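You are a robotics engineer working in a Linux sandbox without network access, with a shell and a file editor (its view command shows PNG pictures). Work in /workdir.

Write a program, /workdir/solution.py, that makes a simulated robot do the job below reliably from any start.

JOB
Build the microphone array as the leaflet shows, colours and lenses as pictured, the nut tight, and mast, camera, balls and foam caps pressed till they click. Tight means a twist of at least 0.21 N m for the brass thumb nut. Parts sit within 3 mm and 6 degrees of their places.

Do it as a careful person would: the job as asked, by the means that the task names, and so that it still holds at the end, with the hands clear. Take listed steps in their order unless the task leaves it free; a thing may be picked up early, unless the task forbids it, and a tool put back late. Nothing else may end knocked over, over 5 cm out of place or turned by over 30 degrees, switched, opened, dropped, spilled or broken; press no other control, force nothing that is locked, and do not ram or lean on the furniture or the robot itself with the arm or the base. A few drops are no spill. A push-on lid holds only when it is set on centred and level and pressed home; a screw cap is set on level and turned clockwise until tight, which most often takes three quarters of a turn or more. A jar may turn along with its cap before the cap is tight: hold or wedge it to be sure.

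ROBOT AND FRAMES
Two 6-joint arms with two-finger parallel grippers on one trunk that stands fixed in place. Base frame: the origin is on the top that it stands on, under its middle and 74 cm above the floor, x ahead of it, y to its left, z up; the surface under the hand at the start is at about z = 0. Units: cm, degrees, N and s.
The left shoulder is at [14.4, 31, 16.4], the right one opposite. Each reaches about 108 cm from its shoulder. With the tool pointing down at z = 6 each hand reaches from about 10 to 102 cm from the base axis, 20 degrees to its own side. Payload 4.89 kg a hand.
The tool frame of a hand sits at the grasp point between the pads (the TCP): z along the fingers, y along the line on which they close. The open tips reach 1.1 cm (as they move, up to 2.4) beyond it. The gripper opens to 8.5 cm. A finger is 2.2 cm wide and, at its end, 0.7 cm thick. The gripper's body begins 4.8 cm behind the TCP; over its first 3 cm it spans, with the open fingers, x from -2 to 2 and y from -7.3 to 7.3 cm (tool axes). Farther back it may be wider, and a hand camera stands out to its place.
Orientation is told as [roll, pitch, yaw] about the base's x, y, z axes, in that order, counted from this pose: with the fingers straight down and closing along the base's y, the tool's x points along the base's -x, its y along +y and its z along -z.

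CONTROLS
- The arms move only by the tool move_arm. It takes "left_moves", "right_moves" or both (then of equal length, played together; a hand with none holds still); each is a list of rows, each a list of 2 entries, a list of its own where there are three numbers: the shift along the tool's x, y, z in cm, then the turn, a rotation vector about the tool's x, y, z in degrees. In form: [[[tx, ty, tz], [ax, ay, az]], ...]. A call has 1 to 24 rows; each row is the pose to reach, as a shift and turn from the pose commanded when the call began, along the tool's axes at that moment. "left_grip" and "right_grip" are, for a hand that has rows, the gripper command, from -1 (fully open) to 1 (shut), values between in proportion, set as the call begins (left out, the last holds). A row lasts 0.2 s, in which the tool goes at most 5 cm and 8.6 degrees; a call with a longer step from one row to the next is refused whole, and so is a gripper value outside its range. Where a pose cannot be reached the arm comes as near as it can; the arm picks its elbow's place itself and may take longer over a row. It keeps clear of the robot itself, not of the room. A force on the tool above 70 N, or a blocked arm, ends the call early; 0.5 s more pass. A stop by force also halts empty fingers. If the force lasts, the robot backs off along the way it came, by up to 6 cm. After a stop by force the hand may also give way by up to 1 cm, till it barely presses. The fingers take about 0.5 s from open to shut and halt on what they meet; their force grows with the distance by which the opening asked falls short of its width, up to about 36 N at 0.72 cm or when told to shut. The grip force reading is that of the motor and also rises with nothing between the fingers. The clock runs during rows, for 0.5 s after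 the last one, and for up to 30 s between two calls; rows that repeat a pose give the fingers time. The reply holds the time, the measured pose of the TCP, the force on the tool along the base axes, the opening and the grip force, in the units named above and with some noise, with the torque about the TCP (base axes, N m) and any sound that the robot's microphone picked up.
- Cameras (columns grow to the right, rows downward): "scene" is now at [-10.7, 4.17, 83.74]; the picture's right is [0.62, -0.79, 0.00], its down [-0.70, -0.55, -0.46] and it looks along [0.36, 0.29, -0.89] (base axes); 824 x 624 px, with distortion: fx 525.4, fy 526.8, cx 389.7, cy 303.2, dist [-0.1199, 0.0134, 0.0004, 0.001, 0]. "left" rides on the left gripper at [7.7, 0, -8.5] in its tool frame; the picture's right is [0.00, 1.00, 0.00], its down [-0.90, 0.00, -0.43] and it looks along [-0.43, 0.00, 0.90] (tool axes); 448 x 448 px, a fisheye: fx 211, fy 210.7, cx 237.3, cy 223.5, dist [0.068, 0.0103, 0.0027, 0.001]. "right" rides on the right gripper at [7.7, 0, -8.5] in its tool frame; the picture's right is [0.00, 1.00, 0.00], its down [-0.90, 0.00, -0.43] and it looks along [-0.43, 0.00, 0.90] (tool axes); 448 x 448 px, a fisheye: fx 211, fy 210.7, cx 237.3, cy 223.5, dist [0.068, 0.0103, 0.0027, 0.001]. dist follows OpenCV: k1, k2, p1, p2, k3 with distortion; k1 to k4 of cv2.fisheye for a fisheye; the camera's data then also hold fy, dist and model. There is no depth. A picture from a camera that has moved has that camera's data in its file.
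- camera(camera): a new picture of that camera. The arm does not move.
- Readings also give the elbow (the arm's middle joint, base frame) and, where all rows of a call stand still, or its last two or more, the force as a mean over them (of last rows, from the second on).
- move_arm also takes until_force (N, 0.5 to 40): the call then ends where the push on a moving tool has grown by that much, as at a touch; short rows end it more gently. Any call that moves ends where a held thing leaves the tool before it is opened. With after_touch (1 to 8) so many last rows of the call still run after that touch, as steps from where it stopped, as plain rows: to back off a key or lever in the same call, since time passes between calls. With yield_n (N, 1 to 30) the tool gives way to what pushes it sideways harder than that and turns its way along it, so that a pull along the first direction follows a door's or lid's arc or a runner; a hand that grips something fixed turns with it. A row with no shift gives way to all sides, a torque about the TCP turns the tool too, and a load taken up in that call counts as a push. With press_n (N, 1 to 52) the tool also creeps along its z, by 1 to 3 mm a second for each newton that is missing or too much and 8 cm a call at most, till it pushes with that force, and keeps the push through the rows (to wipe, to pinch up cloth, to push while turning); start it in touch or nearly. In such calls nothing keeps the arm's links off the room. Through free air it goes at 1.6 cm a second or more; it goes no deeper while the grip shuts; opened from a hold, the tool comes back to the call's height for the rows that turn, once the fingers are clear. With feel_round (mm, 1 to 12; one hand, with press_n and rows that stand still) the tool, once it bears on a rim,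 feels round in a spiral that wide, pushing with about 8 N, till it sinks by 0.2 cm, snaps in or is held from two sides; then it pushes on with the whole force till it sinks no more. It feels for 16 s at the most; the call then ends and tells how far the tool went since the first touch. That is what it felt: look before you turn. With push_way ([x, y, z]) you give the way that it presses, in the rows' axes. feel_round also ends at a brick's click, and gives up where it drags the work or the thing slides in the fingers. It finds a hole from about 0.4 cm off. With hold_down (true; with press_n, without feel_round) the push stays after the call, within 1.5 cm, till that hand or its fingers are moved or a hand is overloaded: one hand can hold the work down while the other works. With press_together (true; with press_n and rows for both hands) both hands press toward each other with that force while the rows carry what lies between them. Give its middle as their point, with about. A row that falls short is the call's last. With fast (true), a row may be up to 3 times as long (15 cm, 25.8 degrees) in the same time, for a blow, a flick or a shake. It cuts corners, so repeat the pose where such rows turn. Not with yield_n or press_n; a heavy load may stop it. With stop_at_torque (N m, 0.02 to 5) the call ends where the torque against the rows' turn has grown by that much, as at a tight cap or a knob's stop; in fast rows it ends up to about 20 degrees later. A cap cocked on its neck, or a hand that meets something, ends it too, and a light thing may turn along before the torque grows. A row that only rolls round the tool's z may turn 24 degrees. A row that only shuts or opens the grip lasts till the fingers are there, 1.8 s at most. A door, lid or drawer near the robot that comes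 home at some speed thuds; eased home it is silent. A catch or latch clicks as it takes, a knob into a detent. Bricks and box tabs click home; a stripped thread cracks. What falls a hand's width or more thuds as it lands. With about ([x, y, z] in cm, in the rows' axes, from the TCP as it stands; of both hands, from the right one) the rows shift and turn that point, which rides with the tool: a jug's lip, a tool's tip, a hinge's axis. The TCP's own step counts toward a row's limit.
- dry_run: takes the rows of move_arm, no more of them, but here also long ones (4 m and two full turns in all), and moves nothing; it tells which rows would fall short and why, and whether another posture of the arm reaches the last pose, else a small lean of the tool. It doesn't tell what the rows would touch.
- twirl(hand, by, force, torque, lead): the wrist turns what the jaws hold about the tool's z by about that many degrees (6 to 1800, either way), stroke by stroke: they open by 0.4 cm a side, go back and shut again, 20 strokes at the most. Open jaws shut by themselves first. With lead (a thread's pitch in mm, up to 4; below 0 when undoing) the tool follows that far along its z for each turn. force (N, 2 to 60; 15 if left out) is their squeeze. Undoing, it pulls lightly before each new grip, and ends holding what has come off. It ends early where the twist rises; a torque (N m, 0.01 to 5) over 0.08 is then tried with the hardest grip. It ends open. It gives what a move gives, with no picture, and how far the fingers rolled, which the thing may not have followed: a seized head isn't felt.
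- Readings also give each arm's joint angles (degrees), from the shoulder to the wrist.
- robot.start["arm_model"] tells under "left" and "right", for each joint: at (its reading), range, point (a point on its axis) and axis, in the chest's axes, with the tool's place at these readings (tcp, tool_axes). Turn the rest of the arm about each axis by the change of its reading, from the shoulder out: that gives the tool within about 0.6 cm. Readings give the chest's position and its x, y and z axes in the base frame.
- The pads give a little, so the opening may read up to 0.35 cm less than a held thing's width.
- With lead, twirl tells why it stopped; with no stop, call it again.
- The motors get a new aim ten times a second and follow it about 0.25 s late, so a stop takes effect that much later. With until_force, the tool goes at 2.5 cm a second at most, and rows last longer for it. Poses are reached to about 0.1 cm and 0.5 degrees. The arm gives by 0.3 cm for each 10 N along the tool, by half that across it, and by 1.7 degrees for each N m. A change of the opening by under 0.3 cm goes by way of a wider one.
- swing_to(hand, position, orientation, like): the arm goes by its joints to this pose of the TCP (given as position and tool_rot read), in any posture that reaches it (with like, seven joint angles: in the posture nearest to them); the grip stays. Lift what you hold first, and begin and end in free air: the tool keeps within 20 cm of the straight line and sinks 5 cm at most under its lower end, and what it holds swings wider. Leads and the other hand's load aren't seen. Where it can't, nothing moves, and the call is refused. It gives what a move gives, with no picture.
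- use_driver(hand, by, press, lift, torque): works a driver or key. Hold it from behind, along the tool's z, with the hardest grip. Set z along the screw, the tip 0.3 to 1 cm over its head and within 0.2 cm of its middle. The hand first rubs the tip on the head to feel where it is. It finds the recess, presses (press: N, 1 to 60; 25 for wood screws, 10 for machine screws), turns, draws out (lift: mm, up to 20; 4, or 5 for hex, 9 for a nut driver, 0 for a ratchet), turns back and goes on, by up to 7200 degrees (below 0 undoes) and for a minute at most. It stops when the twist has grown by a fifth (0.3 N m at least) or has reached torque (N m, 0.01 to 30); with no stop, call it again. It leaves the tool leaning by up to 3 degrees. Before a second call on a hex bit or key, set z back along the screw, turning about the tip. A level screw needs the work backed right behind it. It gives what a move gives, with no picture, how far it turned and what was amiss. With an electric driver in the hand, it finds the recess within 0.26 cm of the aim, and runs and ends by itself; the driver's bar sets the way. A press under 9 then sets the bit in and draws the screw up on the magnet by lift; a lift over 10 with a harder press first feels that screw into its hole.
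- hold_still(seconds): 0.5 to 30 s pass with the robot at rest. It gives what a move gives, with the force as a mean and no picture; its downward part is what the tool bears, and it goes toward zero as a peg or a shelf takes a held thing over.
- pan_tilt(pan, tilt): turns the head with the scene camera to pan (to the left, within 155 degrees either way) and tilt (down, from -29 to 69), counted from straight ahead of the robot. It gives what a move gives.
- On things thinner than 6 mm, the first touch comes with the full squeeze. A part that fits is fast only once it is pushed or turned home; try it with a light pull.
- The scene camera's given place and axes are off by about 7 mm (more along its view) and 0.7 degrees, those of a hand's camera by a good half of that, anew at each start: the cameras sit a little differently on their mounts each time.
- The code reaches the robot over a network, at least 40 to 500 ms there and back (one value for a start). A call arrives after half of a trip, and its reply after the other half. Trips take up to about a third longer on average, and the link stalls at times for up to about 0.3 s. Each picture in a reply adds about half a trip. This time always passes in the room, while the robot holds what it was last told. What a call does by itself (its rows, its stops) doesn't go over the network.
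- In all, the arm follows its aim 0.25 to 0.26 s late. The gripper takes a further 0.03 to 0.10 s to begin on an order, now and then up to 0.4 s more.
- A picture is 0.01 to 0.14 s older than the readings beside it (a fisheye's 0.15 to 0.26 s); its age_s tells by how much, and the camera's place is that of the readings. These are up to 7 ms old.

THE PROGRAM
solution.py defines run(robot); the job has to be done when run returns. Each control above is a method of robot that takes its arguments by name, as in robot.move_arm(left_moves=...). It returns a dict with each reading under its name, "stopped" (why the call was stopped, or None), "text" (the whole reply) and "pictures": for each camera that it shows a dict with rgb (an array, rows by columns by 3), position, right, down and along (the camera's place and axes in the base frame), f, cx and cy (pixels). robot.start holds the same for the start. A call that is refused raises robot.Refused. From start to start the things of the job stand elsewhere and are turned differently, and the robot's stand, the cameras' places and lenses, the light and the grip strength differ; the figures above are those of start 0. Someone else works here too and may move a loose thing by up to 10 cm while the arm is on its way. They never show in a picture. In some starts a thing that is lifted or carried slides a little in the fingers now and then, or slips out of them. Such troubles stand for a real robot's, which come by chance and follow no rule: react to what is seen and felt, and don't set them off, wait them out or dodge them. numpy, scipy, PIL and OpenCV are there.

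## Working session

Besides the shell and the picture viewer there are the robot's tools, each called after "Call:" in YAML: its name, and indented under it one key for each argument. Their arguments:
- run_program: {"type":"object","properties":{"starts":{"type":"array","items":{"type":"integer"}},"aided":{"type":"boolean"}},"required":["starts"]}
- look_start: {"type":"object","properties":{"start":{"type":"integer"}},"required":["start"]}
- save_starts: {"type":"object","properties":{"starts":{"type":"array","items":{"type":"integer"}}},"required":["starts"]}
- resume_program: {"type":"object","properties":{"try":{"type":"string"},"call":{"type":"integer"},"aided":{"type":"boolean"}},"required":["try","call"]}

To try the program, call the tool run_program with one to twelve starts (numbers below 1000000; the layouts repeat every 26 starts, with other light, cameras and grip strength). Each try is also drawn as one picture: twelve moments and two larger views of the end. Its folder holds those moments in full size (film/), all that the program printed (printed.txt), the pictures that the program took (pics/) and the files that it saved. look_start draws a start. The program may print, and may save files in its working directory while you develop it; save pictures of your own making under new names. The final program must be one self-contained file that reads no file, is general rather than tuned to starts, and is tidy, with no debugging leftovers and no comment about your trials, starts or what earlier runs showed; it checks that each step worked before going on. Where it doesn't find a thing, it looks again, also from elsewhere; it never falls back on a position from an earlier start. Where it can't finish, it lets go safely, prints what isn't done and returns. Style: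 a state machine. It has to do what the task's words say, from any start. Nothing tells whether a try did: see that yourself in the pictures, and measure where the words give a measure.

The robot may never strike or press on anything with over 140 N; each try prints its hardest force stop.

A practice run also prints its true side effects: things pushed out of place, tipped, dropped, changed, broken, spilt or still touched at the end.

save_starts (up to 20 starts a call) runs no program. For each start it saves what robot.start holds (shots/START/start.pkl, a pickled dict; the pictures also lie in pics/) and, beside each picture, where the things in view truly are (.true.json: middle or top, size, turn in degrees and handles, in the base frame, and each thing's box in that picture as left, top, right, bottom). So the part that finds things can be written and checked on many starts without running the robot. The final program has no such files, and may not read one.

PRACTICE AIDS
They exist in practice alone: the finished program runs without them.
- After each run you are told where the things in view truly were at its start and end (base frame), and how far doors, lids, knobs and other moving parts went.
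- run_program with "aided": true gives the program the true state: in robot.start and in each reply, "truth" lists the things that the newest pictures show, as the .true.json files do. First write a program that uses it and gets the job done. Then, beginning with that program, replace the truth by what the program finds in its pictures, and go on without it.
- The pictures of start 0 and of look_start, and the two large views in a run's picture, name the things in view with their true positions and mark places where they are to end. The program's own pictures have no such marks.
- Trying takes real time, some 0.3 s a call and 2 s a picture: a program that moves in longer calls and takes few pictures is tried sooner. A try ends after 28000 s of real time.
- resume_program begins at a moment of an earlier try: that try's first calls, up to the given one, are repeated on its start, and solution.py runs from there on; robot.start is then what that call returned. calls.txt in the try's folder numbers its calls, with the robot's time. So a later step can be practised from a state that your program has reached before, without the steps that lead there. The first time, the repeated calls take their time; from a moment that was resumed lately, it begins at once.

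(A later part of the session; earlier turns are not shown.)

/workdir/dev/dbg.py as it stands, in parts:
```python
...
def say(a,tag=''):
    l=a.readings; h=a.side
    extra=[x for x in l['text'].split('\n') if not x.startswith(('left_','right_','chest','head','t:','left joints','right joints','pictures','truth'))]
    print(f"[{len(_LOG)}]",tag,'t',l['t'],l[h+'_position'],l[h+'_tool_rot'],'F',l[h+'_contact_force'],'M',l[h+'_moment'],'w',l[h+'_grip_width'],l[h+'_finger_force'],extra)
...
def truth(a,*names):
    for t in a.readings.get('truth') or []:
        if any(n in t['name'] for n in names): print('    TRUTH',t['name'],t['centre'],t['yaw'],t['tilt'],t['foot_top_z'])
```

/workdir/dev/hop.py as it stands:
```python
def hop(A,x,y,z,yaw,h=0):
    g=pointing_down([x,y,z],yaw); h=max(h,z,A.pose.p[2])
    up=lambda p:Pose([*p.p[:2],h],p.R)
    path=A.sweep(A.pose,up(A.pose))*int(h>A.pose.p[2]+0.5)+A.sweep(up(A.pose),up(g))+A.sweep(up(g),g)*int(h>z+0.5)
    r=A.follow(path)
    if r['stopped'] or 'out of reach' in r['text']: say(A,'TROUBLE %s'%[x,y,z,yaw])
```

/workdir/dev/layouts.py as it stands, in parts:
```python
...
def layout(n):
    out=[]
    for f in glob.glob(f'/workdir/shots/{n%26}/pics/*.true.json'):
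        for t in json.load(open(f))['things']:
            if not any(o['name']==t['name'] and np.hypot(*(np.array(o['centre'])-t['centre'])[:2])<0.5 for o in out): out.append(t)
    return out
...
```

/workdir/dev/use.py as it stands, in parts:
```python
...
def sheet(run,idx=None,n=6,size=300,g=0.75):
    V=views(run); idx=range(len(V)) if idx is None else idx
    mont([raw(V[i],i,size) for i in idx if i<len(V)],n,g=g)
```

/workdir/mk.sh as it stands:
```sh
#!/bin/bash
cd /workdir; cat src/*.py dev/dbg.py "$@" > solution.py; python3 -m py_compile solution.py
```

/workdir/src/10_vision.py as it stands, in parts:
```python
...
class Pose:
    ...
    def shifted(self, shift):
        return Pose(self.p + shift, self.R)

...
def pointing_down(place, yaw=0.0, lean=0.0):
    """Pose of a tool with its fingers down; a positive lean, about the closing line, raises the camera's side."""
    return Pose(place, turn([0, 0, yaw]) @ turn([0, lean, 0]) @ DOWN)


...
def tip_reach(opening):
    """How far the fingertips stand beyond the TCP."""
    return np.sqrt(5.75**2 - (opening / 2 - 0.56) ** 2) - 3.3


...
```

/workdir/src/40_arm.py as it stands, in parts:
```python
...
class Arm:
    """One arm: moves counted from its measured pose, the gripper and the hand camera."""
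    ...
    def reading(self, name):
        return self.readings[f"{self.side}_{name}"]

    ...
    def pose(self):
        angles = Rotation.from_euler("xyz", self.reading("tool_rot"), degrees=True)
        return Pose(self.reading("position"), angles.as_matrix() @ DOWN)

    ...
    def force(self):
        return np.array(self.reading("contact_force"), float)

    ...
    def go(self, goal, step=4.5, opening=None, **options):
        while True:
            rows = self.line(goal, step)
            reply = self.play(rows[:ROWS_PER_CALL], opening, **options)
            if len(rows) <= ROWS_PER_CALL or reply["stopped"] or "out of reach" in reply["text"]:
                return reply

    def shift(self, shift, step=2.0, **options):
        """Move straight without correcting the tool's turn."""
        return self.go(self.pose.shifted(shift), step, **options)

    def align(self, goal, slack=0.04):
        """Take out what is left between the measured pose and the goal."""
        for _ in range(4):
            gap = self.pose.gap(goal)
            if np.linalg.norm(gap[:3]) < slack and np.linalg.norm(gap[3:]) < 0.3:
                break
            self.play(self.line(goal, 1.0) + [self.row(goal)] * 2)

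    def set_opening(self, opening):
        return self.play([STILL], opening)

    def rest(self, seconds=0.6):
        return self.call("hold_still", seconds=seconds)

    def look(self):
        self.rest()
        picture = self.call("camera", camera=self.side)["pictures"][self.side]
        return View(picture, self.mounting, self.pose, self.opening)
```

```bash
cd /workdir && cat dev/e6.py dev/e7.py dev/e8.py dev/e9.py dev/e10.py dev/e11.py dev/e13.py dev/e14.py
```

```text
def run(robot):
    L,R=arms(robot)
    R.go(pointing_down([35,-45,45],0))
    for p,y in (([-5,85,45],120),([25,75,30],40),([38,70,22],10)): L.go(pointing_down(p,y))
    cam=standing([38.3,70.4,0],-81)
    hold=pick(L,CAMERA,cam,4.8,1.1,9,SLIDE_TURN,90)
    over(L,[33,45],0,24); over(L,[36,5],0,24); over(L,[50,-14],0,14)
    v=L.look(); f=fit_shape([v],BASE,standing([50,-14,0],-90),SLIDE_TURN,0.6,3,screens=[(CAMERA,L.pose*hold)]); base=f.pose; print('base',ps(base),f.support)
    probe(L,base*standing([*SHOE,1.65]),hold,1.1,25); truth(L,'camera','base')
    release(L,4.8); truth(L,'camera','base')
    over(L,[36,5],0,24); over(L,[33,45],0,24)
    for p,b,y in zip(([15.7,1.7,0],[37.4,8.4,0],[9.6,1.7,0]),POSTS,(90,90,180)):
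        if p[0]<12:
            print(robot.dry_run(right_moves=[R.row(pointing_down([9.6,1.7,20],170)),R.row(pointing_down([9.6,1.7,3.3],170))])['text']); break
        hold=pick(R,BALL,standing(p),1.9,1.0,y)
        over(R,[50,-14],90,16)
        v=R.look(); f=fit_shape([v],BASE,base,SLIDE_TURN,0.6,3,screens=[(BALL,R.pose*hold)]); base=f.pose; print('base',ps(base),f.support)
        seat=standing(base.apply([*b[0],b[1]])); seat=Pose(seat.p,(R.pose*hold).R)
        probe(R,seat,hold,1.0,25); truth(R,'ball')
        release(R,1.9); truth(R,'ball')
def run(robot):
    L,R=arms(robot)
    base=standing([49.95,-14.05,0],-90)
    hold=pick(R,BALL,standing([9.6,1.7,0]),1.9,1.0,170)
    R.shift([6,0,4]); over(R,[50,-14],90,18)
    v=R.look(); f=fit_shape([v],BASE,base,SLIDE_TURN,0.6,3,screens=[(BALL,R.pose*hold)]); base=f.pose; print('base',ps(base),f.support)
    seat=standing(base.apply([*POSTS[2][0],POSTS[2][1]])); seat=Pose(seat.p,(R.pose*hold).R)
    probe(R,seat,hold,0.8,14,fmax=12); truth(R,'ball')
    release(R,1.9); truth(R,'ball')
    over(R,[35,-45],0,45)
    # mast
    over(L,[33,62],0,24)
    mast=standing([21.1,75.5,0],-101)
    hold=pick(L,MAST,mast,2.0,5.5,-11,SLIDE_TURN,90,z=24,hover=5)
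    over(L,[33,62],0,24); over(L,[33,45],0,24); over(L,[36,5],0,24); over(L,[50,-14],0,18)
    v=L.look(); f=fit_shape([v],BASE,base,SLIDE_TURN,0.6,3,screens=[(MAST,L.pose*hold)]); base=f.pose; print('base',ps(base),f.support)
    probe(L,base*standing([0,0,PLATE_TOP]),hold,2.6,25,dz=0.15,fmax=25); truth(L,'mast','base')
    release(L,2.0); truth(L,'mast','base')
    over(L,[36,5],0,24); over(L,[33,45],0,24)
    cross=standing([26.6,60.1,0],0)
    print(robot.dry_run(left_moves=[L.row(pointing_down([26.6,60.1,12],0)),L.row(pointing_down([26.6,60.1,2.5],0))])['text'])
    hold=pick(L,CROSS,cross,4.7,0.15,0,SLIDE_TURN,0,z=24,hover=6,margin=2)
    over(L,[33,45],0,24); over(L,[36,5],0,24); over(L,[50,-14],-90,19)
    v=L.look(); f=fit_shape([v],BASE,base,SLIDE_TURN,0.6,3,screens=[(CROSS,L.pose*hold)]); base=f.pose; print('base',ps(base),f.support)
    f=fit_shape([v],MAST,base*standing([0,0,1.2]),(0,1,2,5),0.3,3,screens=[(CROSS,L.pose*hold)]); print('mast',ps(f.pose),f.support)
    probe(L,base*standing([0,0,PLATE_TOP+8.45]),hold,2.4,25,dz=0.15,fmax=10); truth(L,'mast','base','cross')
    release(L,4.7); truth(L,'mast','base','cross')
def run(robot):
    L,R=arms(robot)
    base=standing([49.93,-14.05,0],-90)
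    over(L,[36,5],0,24); over(L,[33,45],0,24); over(L,[33,62],0,24)
    hold=pick(L,NUT,standing([16.0,74.3,0]),2.95,0.5,0,z=24)
    over(L,[33,62],0,24); over(L,[33,45],0,24); over(L,[36,5],0,24); over(L,[50,-14],0,19)
    v=L.look(); f=fit_shape([v],CROSS,base*standing([0,0,9.7]),(0,1,2,5),0.6,3,screens=[(NUT,L.pose*hold)]); cross=f.pose; print('cross',ps(cross),f.support)
    seat=Pose([*cross.p[:2],10.5],(L.pose*hold).R)
    probe(L,seat,hold,1.7,25,dz=0.1,fmax=6); truth(L,'nut','cross')
    r=L.call('twirl',hand='left',by=90,force=15,lead=1.25,torque=0.3); say(L,'twirl'); L.look(); truth(L,'nut','cross')
    for i in range(4):
        r=L.call('twirl',hand='left',by=360,force=15,lead=1.25,torque=0.3); say(L,'twirl'); print({k:v for k,v in r.items() if not k.startswith(('left','right','truth','text'))}); L.look(); truth(L,'nut','cross')
def run(robot):
    L,R=arms(robot)
    L.align(pointing_down([49.93,-14.06,L.pose.p[2]],0))
    for i in range(3):
        r=L.call('twirl',hand='left',by=1000,force=15,lead=1.25,torque=0.3); say(L,'twirl'); print({k:v for k,v in r.items() if not k.startswith(('left','right','truth','text'))}); L.look(); truth(L,'nut','cross','base')
        if r['fingers rolled']<990: break
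    r=L.call('twirl',hand='left',by=90,force=15,lead=1.25,torque=0.3); say(L,'twirl'); print({k:v for k,v in r.items() if not k.startswith(('left','right','truth','text'))}); L.look(); truth(L,'nut','cross','base')
    L.align(pointing_down([49.93,-14.06,L.pose.p[2]],0)); L.set_opening(0); say(L,'grip')
    for i in range(8):
        L.play([[[0,0,0],[0,0,1.0]]]*4); say(L,'turn')
    L.look(); truth(L,'nut','cross','base')
def run(robot):
    L,R=arms(robot)
    L.set_opening(5); L.shift([0,0,8]); over(L,[36,5],0,24); over(L,[33,45],0,24)
    for p,y in (([25,75,30],40),([-5,85,45],120),([-31,70,58],120)): L.go(pointing_down(p,y))
    cross=standing([49.93,-14.07,9.7],-90)
    for p,c in zip(([24.4,9.4,0],[25.5,17.6,0]),('green','blue')):
        hold=pick(R,MOUNT,standing(p),3.0,1.05,90)
        r=cross.apply([*RINGS[c],0]); over(R,r,90,19)
        v=R.look(); f=fit_shape([v],CROSS,cross,(0,1,2,5),0.6,3,screens=[(MOUNT,R.pose*hold)]); print('cross',ps(f.pose),f.support); cross=Pose([*f.pose.p[:2],9.7],f.pose.R)
        seat=Pose(cross.apply([*RINGS[c],-0.1]),(R.pose*hold).R)
        probe(R,seat,hold,1.2,25,dz=0.12,fmax=14); truth(R,'mount','cross')
        release(R,3.0); truth(R,'mount','cross')
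    for p,c in zip(([31.3,9.9,0.6],[32.0,20.3,0.6]),('green','blue')):
        hold=pick(R,MIC_HEAD,standing(p),2.2,3.2,0 if c=='green' else 0,hover=4)
        r=cross.apply([*RINGS[c],0]); over(R,r,90,22)
        v=R.look(); f=fit_shape([v],CROSS,cross,(0,1,2,5),0.6,3,screens=[(MIC,R.pose*hold)]); print('cross',ps(f.pose),f.support); cross=Pose([*f.pose.p[:2],9.7],f.pose.R)
        seat=Pose(cross.apply([*RINGS[c],1.7-2.9]),(R.pose*hold).R)
        probe(R,seat,hold,3.2,25,dz=0.2,fmax=14); truth(R,'mic','cross')
        release(R,2.2); truth(R,'mic','cross')
    for p,c in zip(([22.9,3.4,0],[15.4,24.5,0]),('green','blue')):
        hold=pick(R,CAP,standing(p),2.85,0.8,90,hover=5)
        r=cross.apply([*RINGS[c],0]); over(R,r,90,24)
        v=R.look(); f=fit_shape([v],CROSS,cross,(0,1,2,5),0.6,3,screens=[(CAP,R.pose*hold)]); print('cross',ps(f.pose),f.support); cross=Pose([*f.pose.p[:2],9.7],f.pose.R)
        seat=Pose(cross.apply([*RINGS[c],1.7+1.3]),(R.pose*hold).R)
        probe(R,seat,hold,2.3,25,dz=0.15,fmax=14); truth(R,'cap','cross')
        release(R,2.85); truth(R,'cap','cross')
def tool_pose(p,yaw,lean=0): return Pose(p,turn([0,0,yaw])@turn([0,lean,0])@DOWN)
def run(robot):
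    L,R=arms(robot)
    R.go(pointing_down([36,-5,45],0)); R.go(pointing_down([30,-55,48],0))
    L.go(pointing_down([33,55,36],0)); L.go(pointing_down([25,72,24],20)); say(L)
    ax=np.array([6,42,0]); seen=set()
    for r in (17.5,19,21,23):
        for z in (2.3,8):
            for lean in (0,15,30):
                out=[]
                for rel in range(-180,180,45):
                    b=70; th=b+np.degrees(np.arcsin(13.4/r)); yaw=th+rel
                    p=ax+r*heading(b)+[0,0,z]
                    R0=turn(lean*heading(b+90))@pointing_down(p,yaw).R
                    g=Pose(p,R0)
                    rows=[L.row(pointing_down([25,72,24],20+wrap(yaw-th)*0.5)),L.row(pointing_down([22,72,z+8],th-40+wrap(yaw-th)*0.95)),L.row(g.shifted([0,0,5])),L.row(g)]
                    rep=robot.dry_run(left_moves=rows); t=rep['text']
                    if t not in seen and len(seen)<12: seen.add(t); print(r,z,lean,rel,t)
                    out.append('.' if 'every row' in t else 'X')
                print(r,z,lean,''.join(out))
    for g in ([20,12,62],[12,8,62],[12,8,70],[6,12,62],[8,18,62]):
        print(g,robot.dry_run(left_moves=[L.row(pointing_down([36,45,40],0)),L.row(pointing_down([32,18,55],-30)),L.row(pointing_down(g,-50))])['text'])
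def run(robot):
    rd=dict(robot.start); L,R=Arm(robot,'left',rd),Arm(robot,'right',rd)
    b=[t for t in rd['truth'] if t['name']=='array base'][0]
    L.shift([0,0,36-L.pose.p[2]],4); hop(R,30,-55,48,0)
    hop(L,34,45,36,0); hop(L,34,5,45,-30); hop(L,12,8,64,-55)
    hop(R,34,0,22,0); hop(R,*b['centre'][:2],16,b['yaw']+90); R.set_opening(4.7)
    print(robot.dry_run(right_moves=[R.row(pointing_down([*b['centre'][:2],3.8],b['yaw']+90))])['text'])
    hop(R,*b['centre'][:2],16,b['yaw']+270)
    g=pointing_down([*b['centre'][:2],3.8],b['yaw']+270); R.align(g.shifted([0,0,5])); R.go(g,1.0,until_force=8); say(R); R.set_opening(0); R.rest(); say(R,'grip')
    R.shift([0,0,2],0.5); R.rest(2); say(R,'lift'); R.shift([0,0,9],2); say(R); hop(R,49,-15,14.8,180); R.rest(); say(R,'carried');  R.shift([0,0,-9],2); R.rest(); say(R); R.shift([0,0,-2],0.5); R.rest(); say(R); R.set_opening(5); R.shift([0,0,8])
def run(robot):
    rd=dict(robot.start); rd['arm_model']={'left':{'point':[[6,42,0]]},'right':{'point':[[6,-42,0]]}}; L,R=Arm(robot,'left',rd),Arm(robot,'right',rd)
    R.shift([0,0,0.9]); R.set_opening(0); R.rest()
    for i in range(16):
        R.play([[[0,0,0.12],[0,0,0]]]*4); print(R.pose.p[2],R.force[2],end=' | ')
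    R.set_opening(4.7); R.align(pointing_down([22.5,37.8,3.7],180)); R.set_opening(0); R.rest(); print()
    R.shift([0,0,1.2],0.2)
    for i in range(4):
        R.rest(5); R.look(); print(R.pose.p[2],R.force[2],R.opening,end=' '); truth(R,'base')
    for st in (0.5,1,2,3):
        R.shift([0,0,6],st); print('up',st,R.pose.p[2],R.force[2],R.opening,end=' ');  R.look(); truth(R,'base')
        if R.opening<1: break
        R.shift([0,0,-6],st); print('down',st,R.pose.p[2],R.force[2],R.opening,end=' ');  R.look(); truth(R,'base')
        if R.opening<1: break
```

View /workdir/start0/pics/000_scene.png

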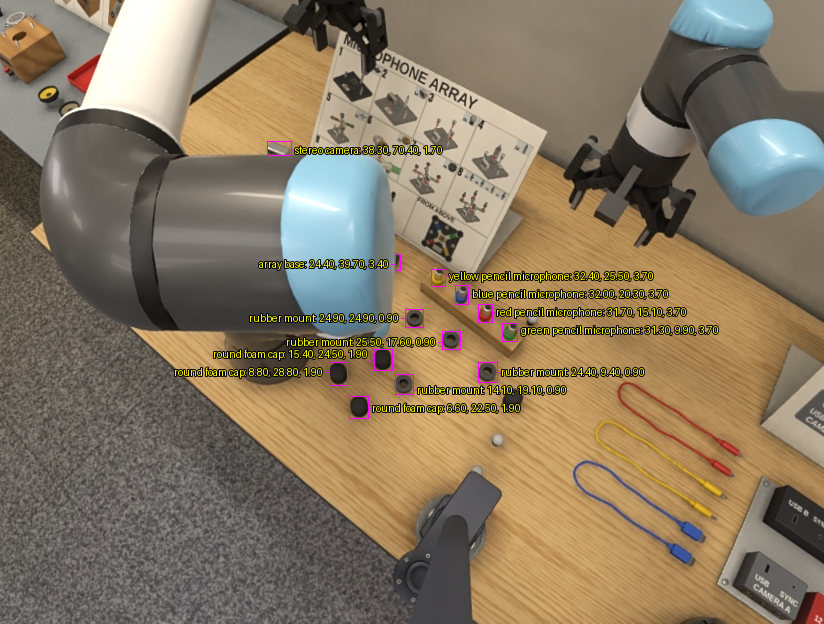

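```bash
cd /workdir && python3 -c "
import cv2,glob
for f in sorted(glob.glob('dev/leaf*.png')): print(f,cv2.imread(f).shape)
from dev.use import *
sheet((16,0),range(22),6,300)
"; python3 dev/layouts.py > /tmp/lay.txt; cp m.png /tmp/lay.png; python3 -c "
from dev.use import *
sheet((16,0),range(22),6,300)"; cut -c1-200 /tmp/lay.txt
```

```text
dev/leaf0.png (1440, 1935, 3)
dev/leaf1.png (1440, 1935, 3)
dev/leaf10.png (1440, 1935, 3)
dev/leaf2.png (1440, 1935, 3)
dev/leaf3.png (1440, 1935, 3)
dev/leaf4.png (1440, 1935, 3)
dev/leaf5.png (1440, 1935, 3)
dev/leaf6.png (1440, 1935, 3)
dev/leaf7.png (1440, 1935, 3)
dev/leaf8.png (1440, 1935, 3)
dev/leaf9.png (1440, 1935, 3)
0 4 3 None mast [([21.1, 75.5], 36.7)] cross [([26.6, 60.1], 27.4)] nut [([16.0, 74.3], 33.8)] cam [([38.3, 70.4], 43.0)] base [([24.4, 39.7], 18.5)] set()
1 4 3 None mast [([21.7, 76.0], 37.4)] cross [([28.6, 59.8], 28.8)] nut [([28.2, 72.4], 37.6)] cam [([42.0, 64.7], 42.6)] base [([22.7, 42.1], 16.7)] set()
2 4 3 None mast [([15.3, 73.7], 33.0)] cross [([23.5, 60.5], 25.5)] nut [([23.0, 75.5], 37.6)] cam [([36.9, 71.3], 42.6)] base [([29.1, 40.2], 23.2)] set()
3 4 3 None mast [([12.1, 76.4], 34.9)] cross [([28.5, 60.4], 29.1)] nut [([17.1, 74.0], 33.9)] cam [([43.0, 67.0], 44.7)] base [([22.7, 41.5], 16.7)] set()
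4 4 3 None mast [([10.5, 61.9], 20.4)] cross [([23.6, 61.1], 26.0)] nut [([16.7, 75.9], 35.5)] cam [([40.9, 64.7], 41.6)] base [([23.4, 37.9], 17.9)] set()
5 4 3 None mast [([7.9, 65.9], 24.0)] cross [([22.5, 58.9], 23.6)] nut [([27.9, 73.2], 38.1)] cam [([40.0, 67.5], 42.5)] base [([28.0, 37.8], 22.4)] set()
6 4 3 None mast [([11.1, 64.2], 22.8)] cross [([23.5, 61.5], 26.2)] nut [([18.5, 75.0], 35.3)] cam [([44.6, 73.6], 49.9)] base [([27.8, 40.5], 21.9)] set()
7 4 3 None mast [([12.9, 74.5], 33.2)] cross [([21.9, 58.9], 23.2)] nut [([22.8, 73.6], 35.8)] cam [([38.1, 71.6], 43.7)] base [([24.4, 39.4], 18.6)] set()
8 4 3 None mast [([18.3, 72.7], 33.1)] cross [([21.0, 59.6], 23.1)] nut [([23.8, 78.1], 40.2)] cam [([36.0, 78.8], 47.5)] base [([24.1, 39.3], 18.3)] set()
9 4 3 None mast [([10.5, 60.0], 18.6)] cross [([27.6, 60.1], 28.2)] nut [([22.9, 77.7], 39.5)] cam [([29.2, 75.7], 40.9)] base [([25.9, 41.4], 19.9)] set()
10 4 3 None mast [([13.3, 67.5], 26.5)] cross [([28.8, 60.2], 29.2)] nut [([14.7, 72.6], 31.8)] cam [([26.2, 78.9], 42.1)] base [([21.8, 40.0], 15.9)] set()
11 4 3 None mast [([18.4, 74.8], 35.1)] cross [([13.5, 58.2], 17.9)] nut [([35.4, 66.2], 38.1)] cam [([26.8, 70.3], 35.1)] base [([22.5, 37.8], 17.0)] set()
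12 4 3 None mast [([9.2, 72.5], 30.7)] cross [([26.8, 60.3], 27.7)] nut [([13.1, 60.4], 19.7)] cam [([22.2, 78.1], 39.6)] base [([22.4, 40.3], 16.5)] set()
13 4 3 None mast [([8.6, 70.2], 28.3)] cross [([25.6, 60.0], 26.6)] nut [([23.1, 74.2], 36.5)] cam [([32.3, 79.4], 45.7)] base [([21.8, 40.0], 15.9)] set()
14 4 3 None mast [([16.7, 72.8], 32.6)] cross [([19.7, 60.0], 22.6)] nut [([27.7, 77.2], 41.4)] cam [([35.0, 67.4], 38.6)] base [([27.9, 40.0], 22.0)] set()
15 4 3 None mast [([13.4, 71.4], 30.3)] cross [([25.6, 62.0], 28.0)] nut [([37.1, 65.3], 38.9)] cam [([37.2, 71.7], 43.1)] base [([28.2, 42.0], 22.2)] set()
16 4 3 None mast [([11.8, 73.0], 31.5)] cross [([26.7, 60.1], 27.5)] nut [([37.9, 73.8], 45.0)] cam [([29.3, 73.2], 38.9)] base [([25.7, 42.0], 19.7)] set()
17 4 3 None mast [([15.2, 66.5], 26.2)] cross [([26.0, 60.0], 26.9)] nut [([14.8, 72.6], 31.8)] cam [([34.6, 73.3], 42.4)] base [([23.1, 42.0], 17.1)] set()
18 4 3 None mast [([5.5, 68.0], 26.0)] cross [([22.5, 60.6], 24.9)] nut [([38.6, 71.8], 44.2)] cam [([30.3, 75.9], 41.7)] base [([29.8, 40.6], 23.8)] set()
19 4 3 None mast [([11.9, 68.0], 26.7)] cross [([29.5, 60.6], 30.0)] nut [([17.0, 60.8], 21.8)] cam [([35.8, 76.0], 45.2)] base [([24.4, 39.6], 18.6)] set()
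20 4 3 None mast [([20.9, 78.7], 39.6)] cross [([22.7, 61.5], 25.7)] nut [([27.2, 73.6], 38.1)] cam [([34.9, 68.7], 39.3)] base [([26.1, 41.4], 20.1)] set()
21 4 3 None mast [([5.3, 67.8], 25.8)] cross [([28.9, 61.6], 30.1)] nut [([16.4, 71.4], 31.2)] cam [([37.7, 77.2], 47.4)] base [([27.5, 41.1], 21.5)] set()
22 4 3 None mast [([18.5, 72.0], 32.5)] cross [([26.4, 59.4], 26.8)] nut [([25.0, 76.9], 39.7)] cam [([32.6, 74.3], 41.8)] base [([27.5, 38.7], 21.8)] set()
23 4 3 None mast [([6.4, 62.0], 20.0)] cross [([21.0, 58.9], 22.6)] nut [([39.2, 68.1], 42.2)] cam [([27.5, 76.2], 40.4)] base [([23.4, 38.6], 17.7)] set()
24 4 3 None mast [([12.0, 61.8], 20.7)] cross [([25.3, 61.5], 27.4)] nut [([16.3, 76.5], 36.0)] cam [([30.3, 78.3], 43.7)] base [([25.0, 40.7], 19.0)] set()
25 4 3 None mast [([16.3, 78.3], 37.7)] cross [([20.0, 65.1], 27.0)] nut [([24.0, 82.2], 44.0)] cam [([38.2, 80.3], 50.0)] base [([23.6, 45.4], 17.9)] set()
```

View /workdir/m.png

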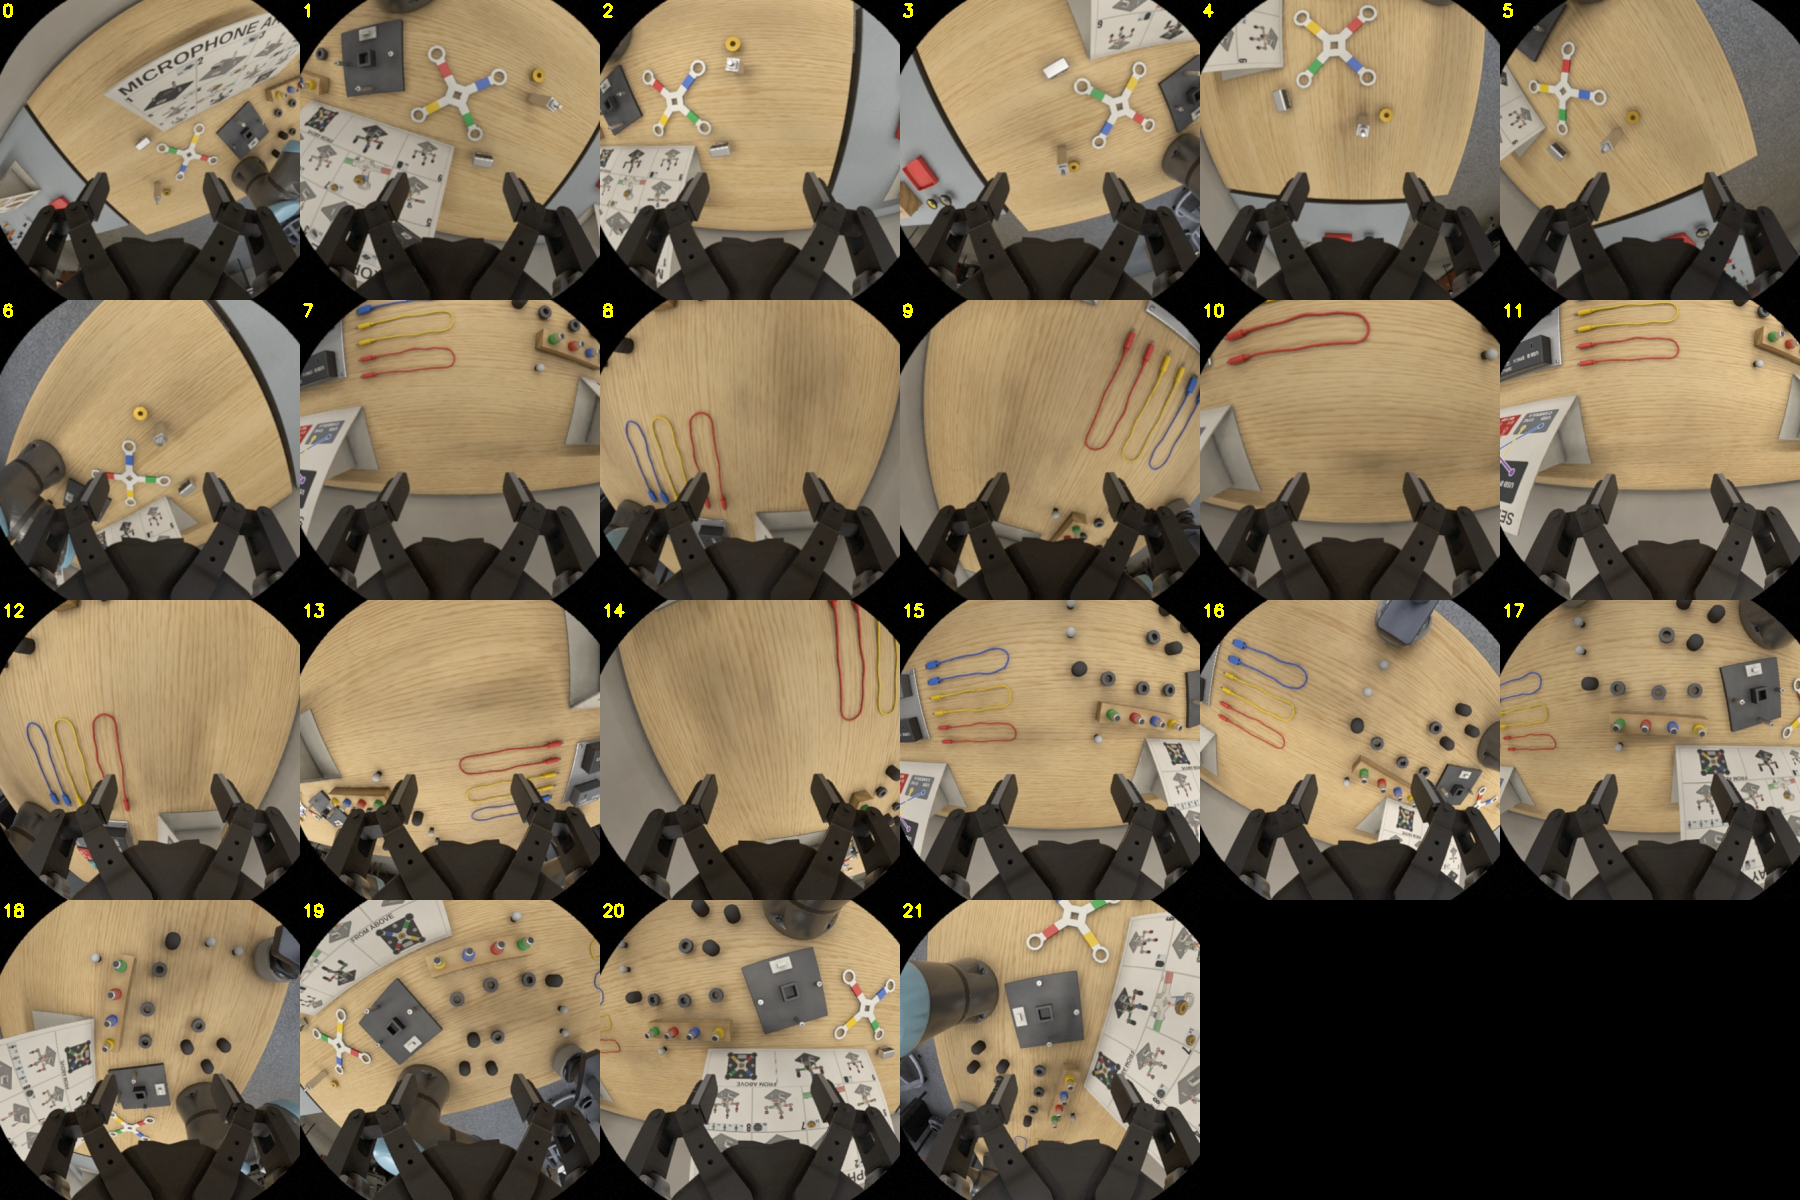

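View /tmp/lay.png

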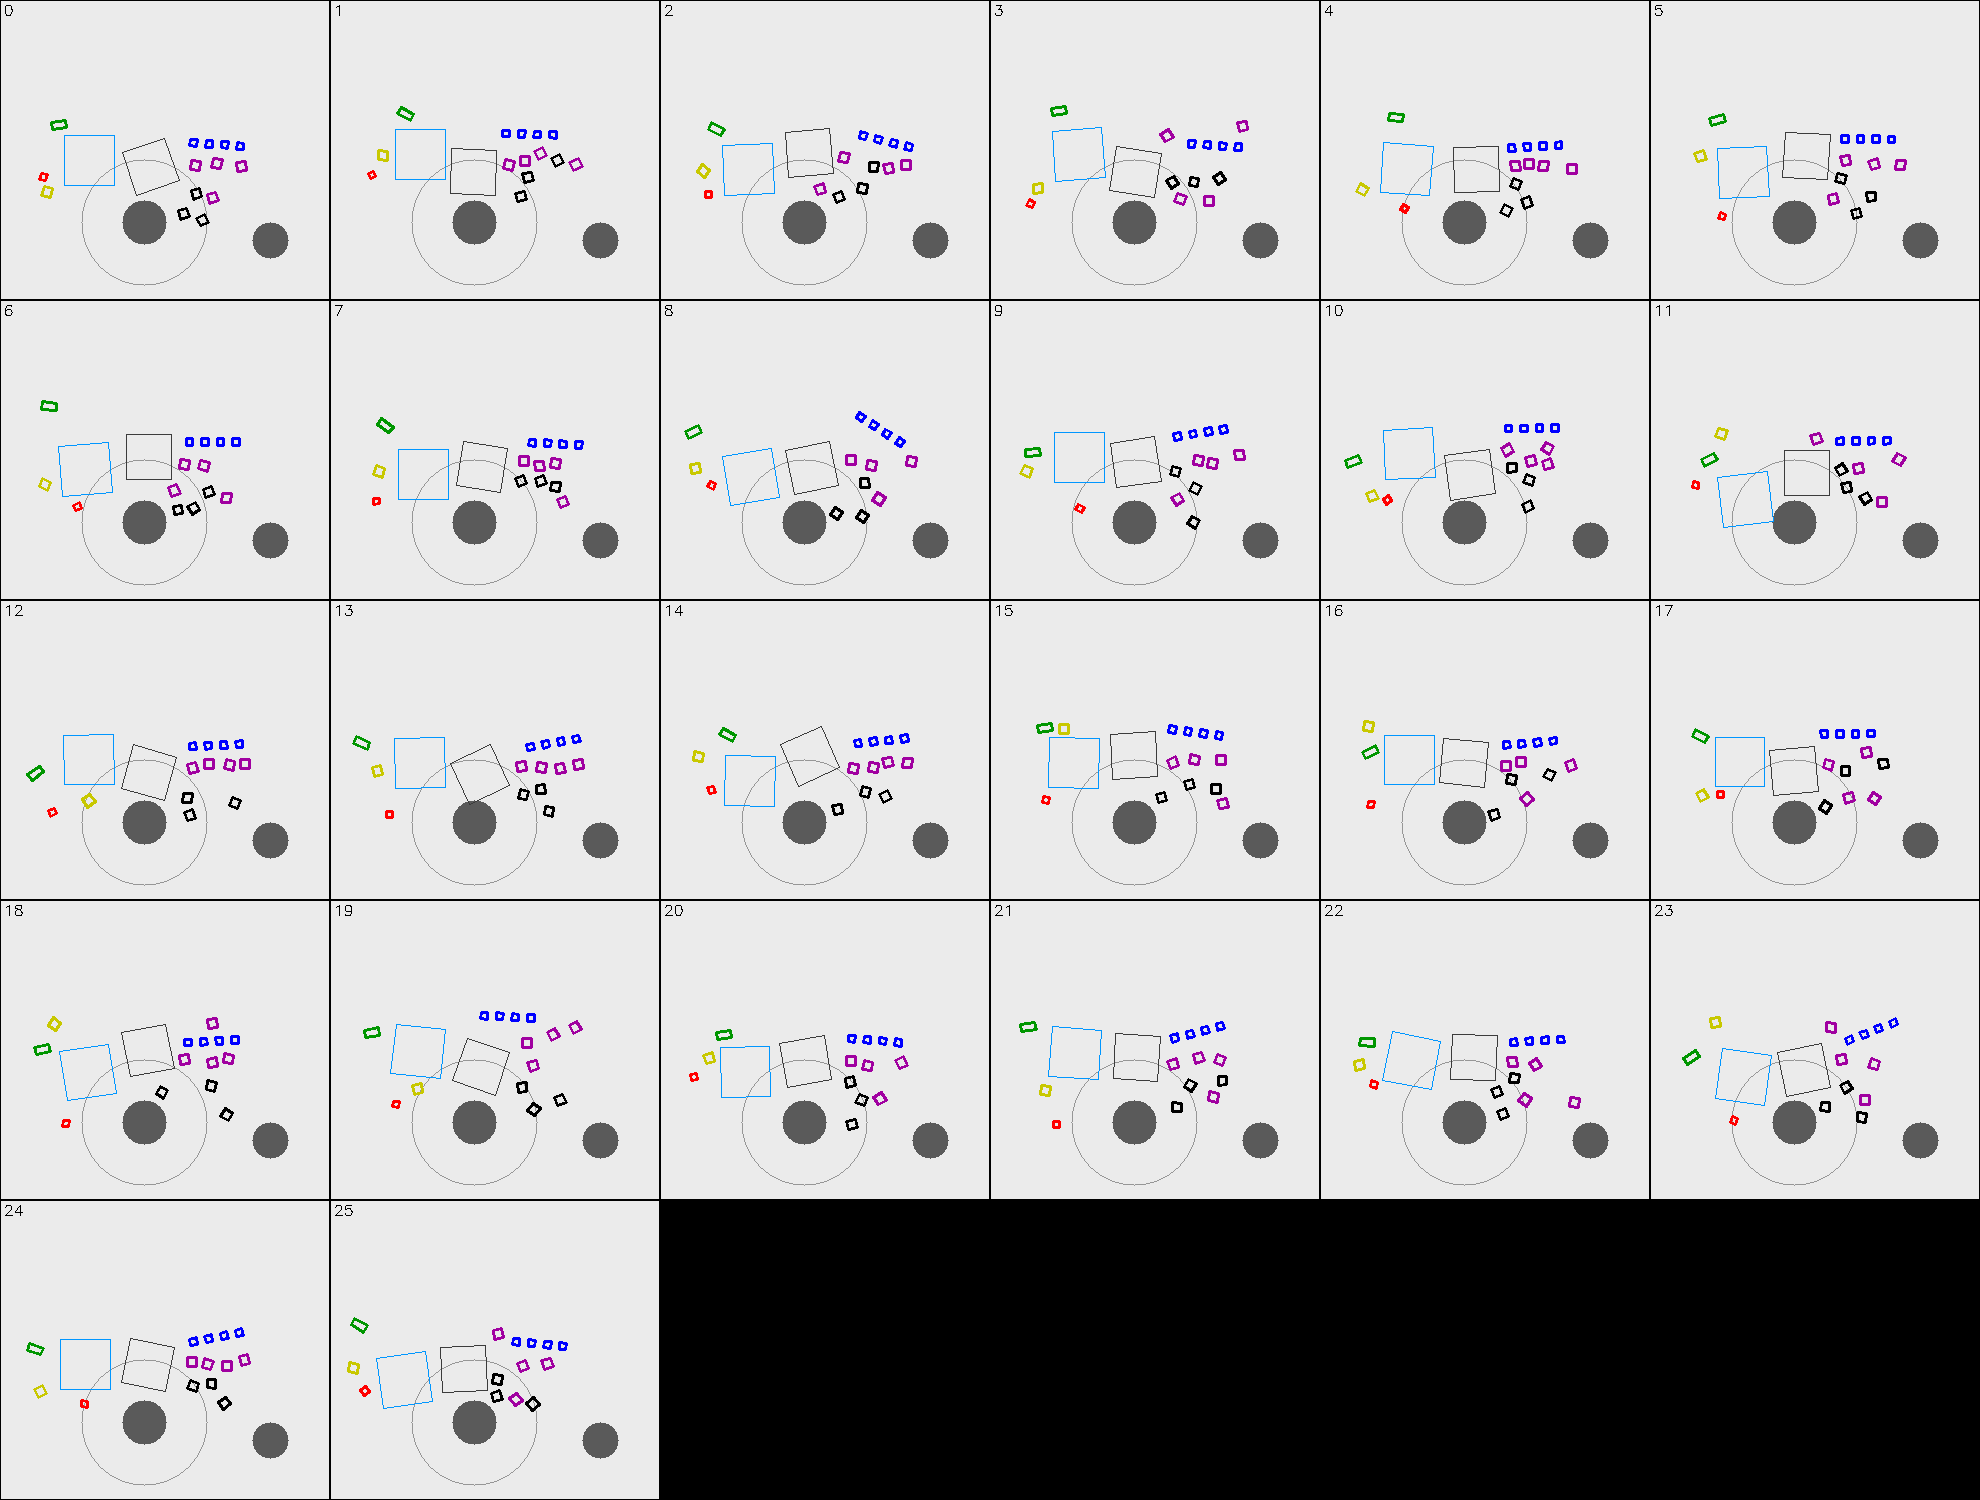

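```bash
cd /workdir && cat runs/018_start11/calls.txt | cut -c1-150 | head -40; cat runs/018_start11/printed.txt | cut -c1-250; cat runs/019_start11/printed.txt | cut -c1-400; grep -h gripped runs/01[0-4]_start0/printed.txt | sed 's/.* w /w /' | cut -c1-30; python3 -c "
from dev.layouts import *
print([t for t in layout(11) if 'base' in t['name']])"
```

```text
1 1.1 s move_arm
2 4.7 s move_arm
3 8.0 s move_arm
4 9.6 s move_arm
5 14.1 s move_arm
6 17.5 s move_arm
7 21.1 s move_arm
8 24.6 s move_arm
9 28.4 s move_arm
10 29.6 s move_arm
11 29.9 s dry_run
12 33.2 s move_arm
13 36.6 s move_arm
14 39.6 s move_arm
15 41.0 s move_arm
16 42.3 s move_arm
17 43.7 s move_arm
18 46.5 s move_arm
19 48.1 s move_arm
20 49.5 s hold_still
21 51.2 s move_arm
22 54.0 s hold_still
23 56.1 s move_arm
24 58.9 s move_arm
25 61.5 s move_arm
26 62.8 s hold_still
27 64.8 s move_arm
28 66.2 s hold_still
29 67.9 s move_arm
30 69.3 s hold_still
31 70.7 s move_arm
32 72.4 s move_arm
right hand would fall short: row 1 (row 1: the arm would meet the other arm; short by 4.2 cm and 0.0 degrees; no clear posture reaches the last pose from here; it does with the tool turned by [0.0, 15.0, 0.0] degrees about the base axes)
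[0]  t 46.5 [22.62, 37.89, 3.77] [0.2, 0.0, -179.8] F [0.8, -0.4, -0.9] M [0.01, -0.01, 0.02] w 4.71 0.0 []
[0] grip t 49.5 [22.61, 37.84, 3.78] [0.4, 0.0, -179.8] F [-1.3, -2.2, 0.4] M [-0.36, 0.06, 0.02] w 3.23 20.8 []
[0] lift t 54.0 [22.44, 37.77, 5.76] [0.3, 0.1, -179.8] F [0.5, 0.4, -20.3] M [-0.02, -0.05, 0.02] w 3.23 20.5 []
[0]  t 56.1 [22.59, 37.91, 15.17] [-0.2, 0.1, -179.8] F [-0.3, 0.7, 0.8] M [-0.01, 0.0, -0.03] w 0.01 14.9 ['stopped in row 6 (right hand): the held thing left the tool; the commanded pose is now the measured one']
[0] carried t 62.8 [48.78, -15.02, 15.19] [0.1, 0.1, 179.7] F [0.0, 0.8, 0.2] M [0.01, -0.01, 0.02] w 0.01 15.0 []
[0]  t 66.2 [48.72, -14.95, 6.2] [0.1, 0.1, 179.7] F [0.2, 0.2, -0.5] M [0.0, 0.03, 0.03] w 0.01 15.1 []
[0]  t 69.3 [48.73, -14.96, 4.28] [0.1, 0.1, 179.7] F [0.2, 0.1, 0.7] M [0.04, -0.02, 0.02] w 0.01 15.6 []
4.68 2.5 | 4.67 5.0 | 4.67 5.1 | 4.66 10.6 | 4.66 12.0 | 4.65 15.3 | 4.64 15.8 | 4.64 19.7 | 4.49 18.9 | 4.37 16.7 | 4.3 17.8 | 4.19 17.8 | 4.12 18.6 | 3.97 18.4 | 3.92 18.7 | 3.78 19.1 | 
4.85 -20.9 3.22     TRUTH array base [22.5, 37.8, 4.5] -90.0 0 [1.1, 7.8]
4.85 -20.7 3.22     TRUTH array base [22.5, 37.8, 4.5] -90.0 0 [1.1, 7.8]
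4.85 -21.6 3.22     TRUTH array base [22.5, 37.8, 4.5] -90.0 0 [1.1, 7.8]
4.85 -19.7 3.22     TRUTH array base [22.5, 37.8, 4.5] -90.0 0 [1.1, 7.8]
up 0.5 10.83 -0.5 0.0     TRUTH array base [23.5, 38.0, 3.4] -91.0 0 [0.0, 6.7]
w 4.78 35.5 []
w 1.81 35.4 []
w 1.85 35.9 []
w 1.73 35.8 []
w 2.03 36.0 []
w 4.66 35.0 []
w 2.92 35.9 []
w 2.96 35.8 []
w 2.93 35.1 []
w 2.23 35.3 []
w 2.19 36.1 []
w 2.88 35.4 []
w 2.9 35.9 []
[{'name': 'array base', 'centre': [22.5, 37.8, 3.4], 'size': [15.0, 15.0, 6.7], 'yaw': -90.0, 'tilt': 0, 'foot_top_z': [0.0, 6.7], 'box': [368, 335, 476, 396]}]
```

```bash
cd /workdir && cat > dev/e15.py <<'EOF'
def run(robot):
    rd=dict(robot.start); print('arm_model' in rd); rd['arm_model']={'left':{'point':[[6,42,0]]},'right':{'point':[[6,-42,0]]}}; L,R=Arm(robot,'left',rd),Arm(robot,'right',rd)
    def test(name,p,yaw,w,cmds):
        hop(R,*p,14,yaw); R.set_opening(min(8.5,w+1.2))
        g=pointing_down([*p,1.4+tip_reach(w)],yaw); R.align(g.shifted([0,0,5])); R.go(g,0.7,until_force=8); R.align(g); say(R,name)
        for c in cmds:
            R.set_opening(max(0,w-c)); R.rest(); f=R.reading('finger_force'); w0=R.opening
            R.shift([0,0,1.3],0.15); R.rest(2); print(name,'cmd',c,'grip',f,w0,'->',R.reading('finger_force'),R.opening,'F',R.force,R.reading('moment'),R.pose.p,end=' '); R.look(); truth(R,'base')
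            R.shift([0,0,-(R.pose.p[2]-g.p[2])],0.15,until_force=30) if R.force[2]<-19.5 else None
            R.set_opening(min(8.5,w+1.2)); R.align(g)
        R.shift([0,0,8],1)
    test('wide',(22.5,37.8-2.45),180,8.1,(8,0.5,0.4,0.3,0.2))
    test('plain',(22.5,37.8),180,3.2,(8,0.5))
    test('diag',(22.5,37.8),135,4.5,(8,0.5,0.4))
EOF
./mk.sh dev/hop.py dev/e15.py
```

```text
(no output)
```

Call:
resume_program:
  try: "018_start11"
  call: 12
  aided: true

```text
start 11: the program ran to its end; ended at 280 s after 146 calls; force stops 0; side effects: none; picture: runs/022_start11/film.png
truly, at the start (base frame, cm): array base middle [22.5, 37.8, 3.4], turned -90.0 degrees; white cross middle [13.5, 58.2, 0.4], turned 7.0 degrees; rubber mount middle [33.7, 34.5, 0.9], turned -73.0 degrees; red pencil microphone middle [33.1, 16.2, 3.7], turned -89.0 degrees; rubber mount middle [23.8, 20.5, 0.9], turned -82.0 degrees; yellow pencil microphone middle [32.9, 26.6, 3.7], turned -89.0 degrees; rubber mount middle [12.7, 12.6, 0.9], turned -89.0 degrees; green pencil microphone middle [33.1, 11.0, 3.7], turned -89.0 degrees; rubber mount middle [26.9, 7.0, 0.9], turned -117.0 degrees; blue pencil microphone middle [33.0, 21.4, 3.7], turned -89.0 degrees; square mast middle [18.4, 74.8, 5.3], turned -98.0 degrees; brass thumb nut middle [35.4, 66.2, 0.8], turned -107.0 degrees; stereo camera middle [26.8, 70.3, 1.7], turned -62.0 degrees; round foam cap middle [23.4, 26.2, 1.9], turned -59.0 degrees; round foam cap middle [17.5, 24.4, 1.9], turned -82.0 degrees; round foam cap middle [13.9, 18.1, 1.9], turned -61.0 degrees
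truly, at the end (base frame, cm): array base middle [22.4, 37.7, 3.4], turned -90.0 degrees; white cross middle [13.5, 58.2, 0.4], turned 7.0 degrees; rubber mount middle [33.7, 34.5, 0.9], turned -73.0 degrees; red pencil microphone middle [33.1, 16.2, 3.7], turned -89.0 degrees; rubber mount middle [23.8, 20.5, 0.9], turned -82.0 degrees; yellow pencil microphone middle [32.9, 26.6, 3.7], turned -89.0 degrees; rubber mount middle [12.7, 12.6, 0.9], turned -89.0 degrees; green pencil microphone middle [33.1, 11.0, 3.7], turned -89.0 degrees; rubber mount middle [26.9, 7.0, 0.9], turned -117.0 degrees; blue pencil microphone middle [33.0, 21.4, 3.7], turned -89.0 degrees; square mast middle [18.4, 74.8, 5.3], turned -98.0 degrees; brass thumb nut middle [35.4, 66.2, 0.8], turned -107.0 degrees; stereo camera middle [26.8, 70.3, 1.7], turned -62.0 degrees; round foam cap middle [23.4, 26.2, 1.9], turned -59.0 degrees; round foam cap middle [17.5, 24.4, 1.9], turned -82.0 degrees; round foam cap middle [13.9, 18.1, 1.9], turned -61.0 degrees
True
[0] wide t 50.5 [22.51, 35.36, 2.64] [0.0, 0.2, 179.9] F [-1.0, 0.3, -0.5] M [0.02, 0.01, 0.03] w 8.52 0.1 []
wide cmd 8 grip 21.1 8.11 -> 20.7 8.11 F [  0.4   0.1 -21.4] [-0.49, -0.02, 0.01] [22.44 35.23  3.27]     TRUTH array base [22.4, 37.7, 3.7] -90.0 2 [0.1, 7.3]
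wide cmd 0.5 grip 16.6 8.11 -> 16.3 8.11 F [  0.7   0.8 -21.2] [-0.5, -0.01, 0.0] [22.48 35.36  3.28]     TRUTH array base [22.5, 37.8, 3.8] -90.0 2 [0.1, 7.5]
wide cmd 0.4 grip 13.0 8.14 -> 12.5 8.14 F [ -0.2  -1.2 -17.9] [-0.25, -0.01, -0.09] [22.45 35.39  3.34]     TRUTH array base [22.5, 37.8, 3.5] -90.0 1 [0.0, 7.1]
wide cmd 0.3 grip 10.2 8.1 -> 10.9 8.1 F [ -1.7  -3.1 -10. ] [0.01, 0.06, -0.03] [22.62 35.3   3.65]     TRUTH array base [22.5, 37.7, 3.4] -90.0 0 [0.0, 6.7]
wide cmd 0.2 grip 6.2 8.1 -> 6.2 8.1 F [ 0.6 -1.1  1.2] [0.13, 0.05, 0.01] [22.49 35.29  3.44]     TRUTH array base [22.5, 37.7, 3.4] -90.0 0 [0.0, 6.7]
[5] plain t 161.0 [22.49, 37.76, 3.72] [0.0, -0.1, 180.0] F [0.0, -0.5, 1.2] M [0.0, 0.0, -0.04] w 4.45 0.0 []
plain cmd 8 grip 20.6 3.26 -> 20.6 3.26 F [  0.2   0.  -20.8] [0.03, -0.01, 0.02] [22.43 37.78  5.  ]     TRUTH array base [22.4, 37.8, 4.5] -90.0 0 [1.1, 8.0]
plain cmd 0.5 grip 20.9 3.25 -> 20.4 3.25 F [ -0.4  -0.5 -20.9] [-0.01, -0.06, -0.02] [22.58 37.75  5.07]     TRUTH array base [22.4, 37.7, 4.7] -90.0 0 [1.3, 8.1]
[7] diag t 222.7 [22.47, 37.83, 3.56] [0.2, -0.3, 135.0] F [-0.5, 0.4, -0.3] M [0.0, 0.01, -0.01] w 5.71 0.0 []
diag cmd 8 grip 21.2 4.59 -> 20.5 4.59 F [ -1.2  -1.7 -18.8] [-0.01, 0.01, 0.0] [22.5  37.83  4.21]     TRUTH array base [22.5, 37.8, 3.4] -90.0 0 [0.0, 6.7]
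diag cmd 0.5 grip 21.1 4.61 -> 20.9 4.61 F [  0.6   0.3 -14.5] [-0.08, 0.08, -0.02] [22.45 37.78  4.43]     TRUTH array base [22.5, 37.8, 3.4] -90.0 0 [0.0, 6.7]
diag cmd 0.4 grip 16.2 4.6 -> 16.3 4.6 F [ -1.3   0.7 -16.1] [0.01, 0.04, 0.04] [22.36 37.74  4.39]     TRUTH array base [22.4, 37.7, 3.4] -90.0 0 [0.0, 6.7]
```

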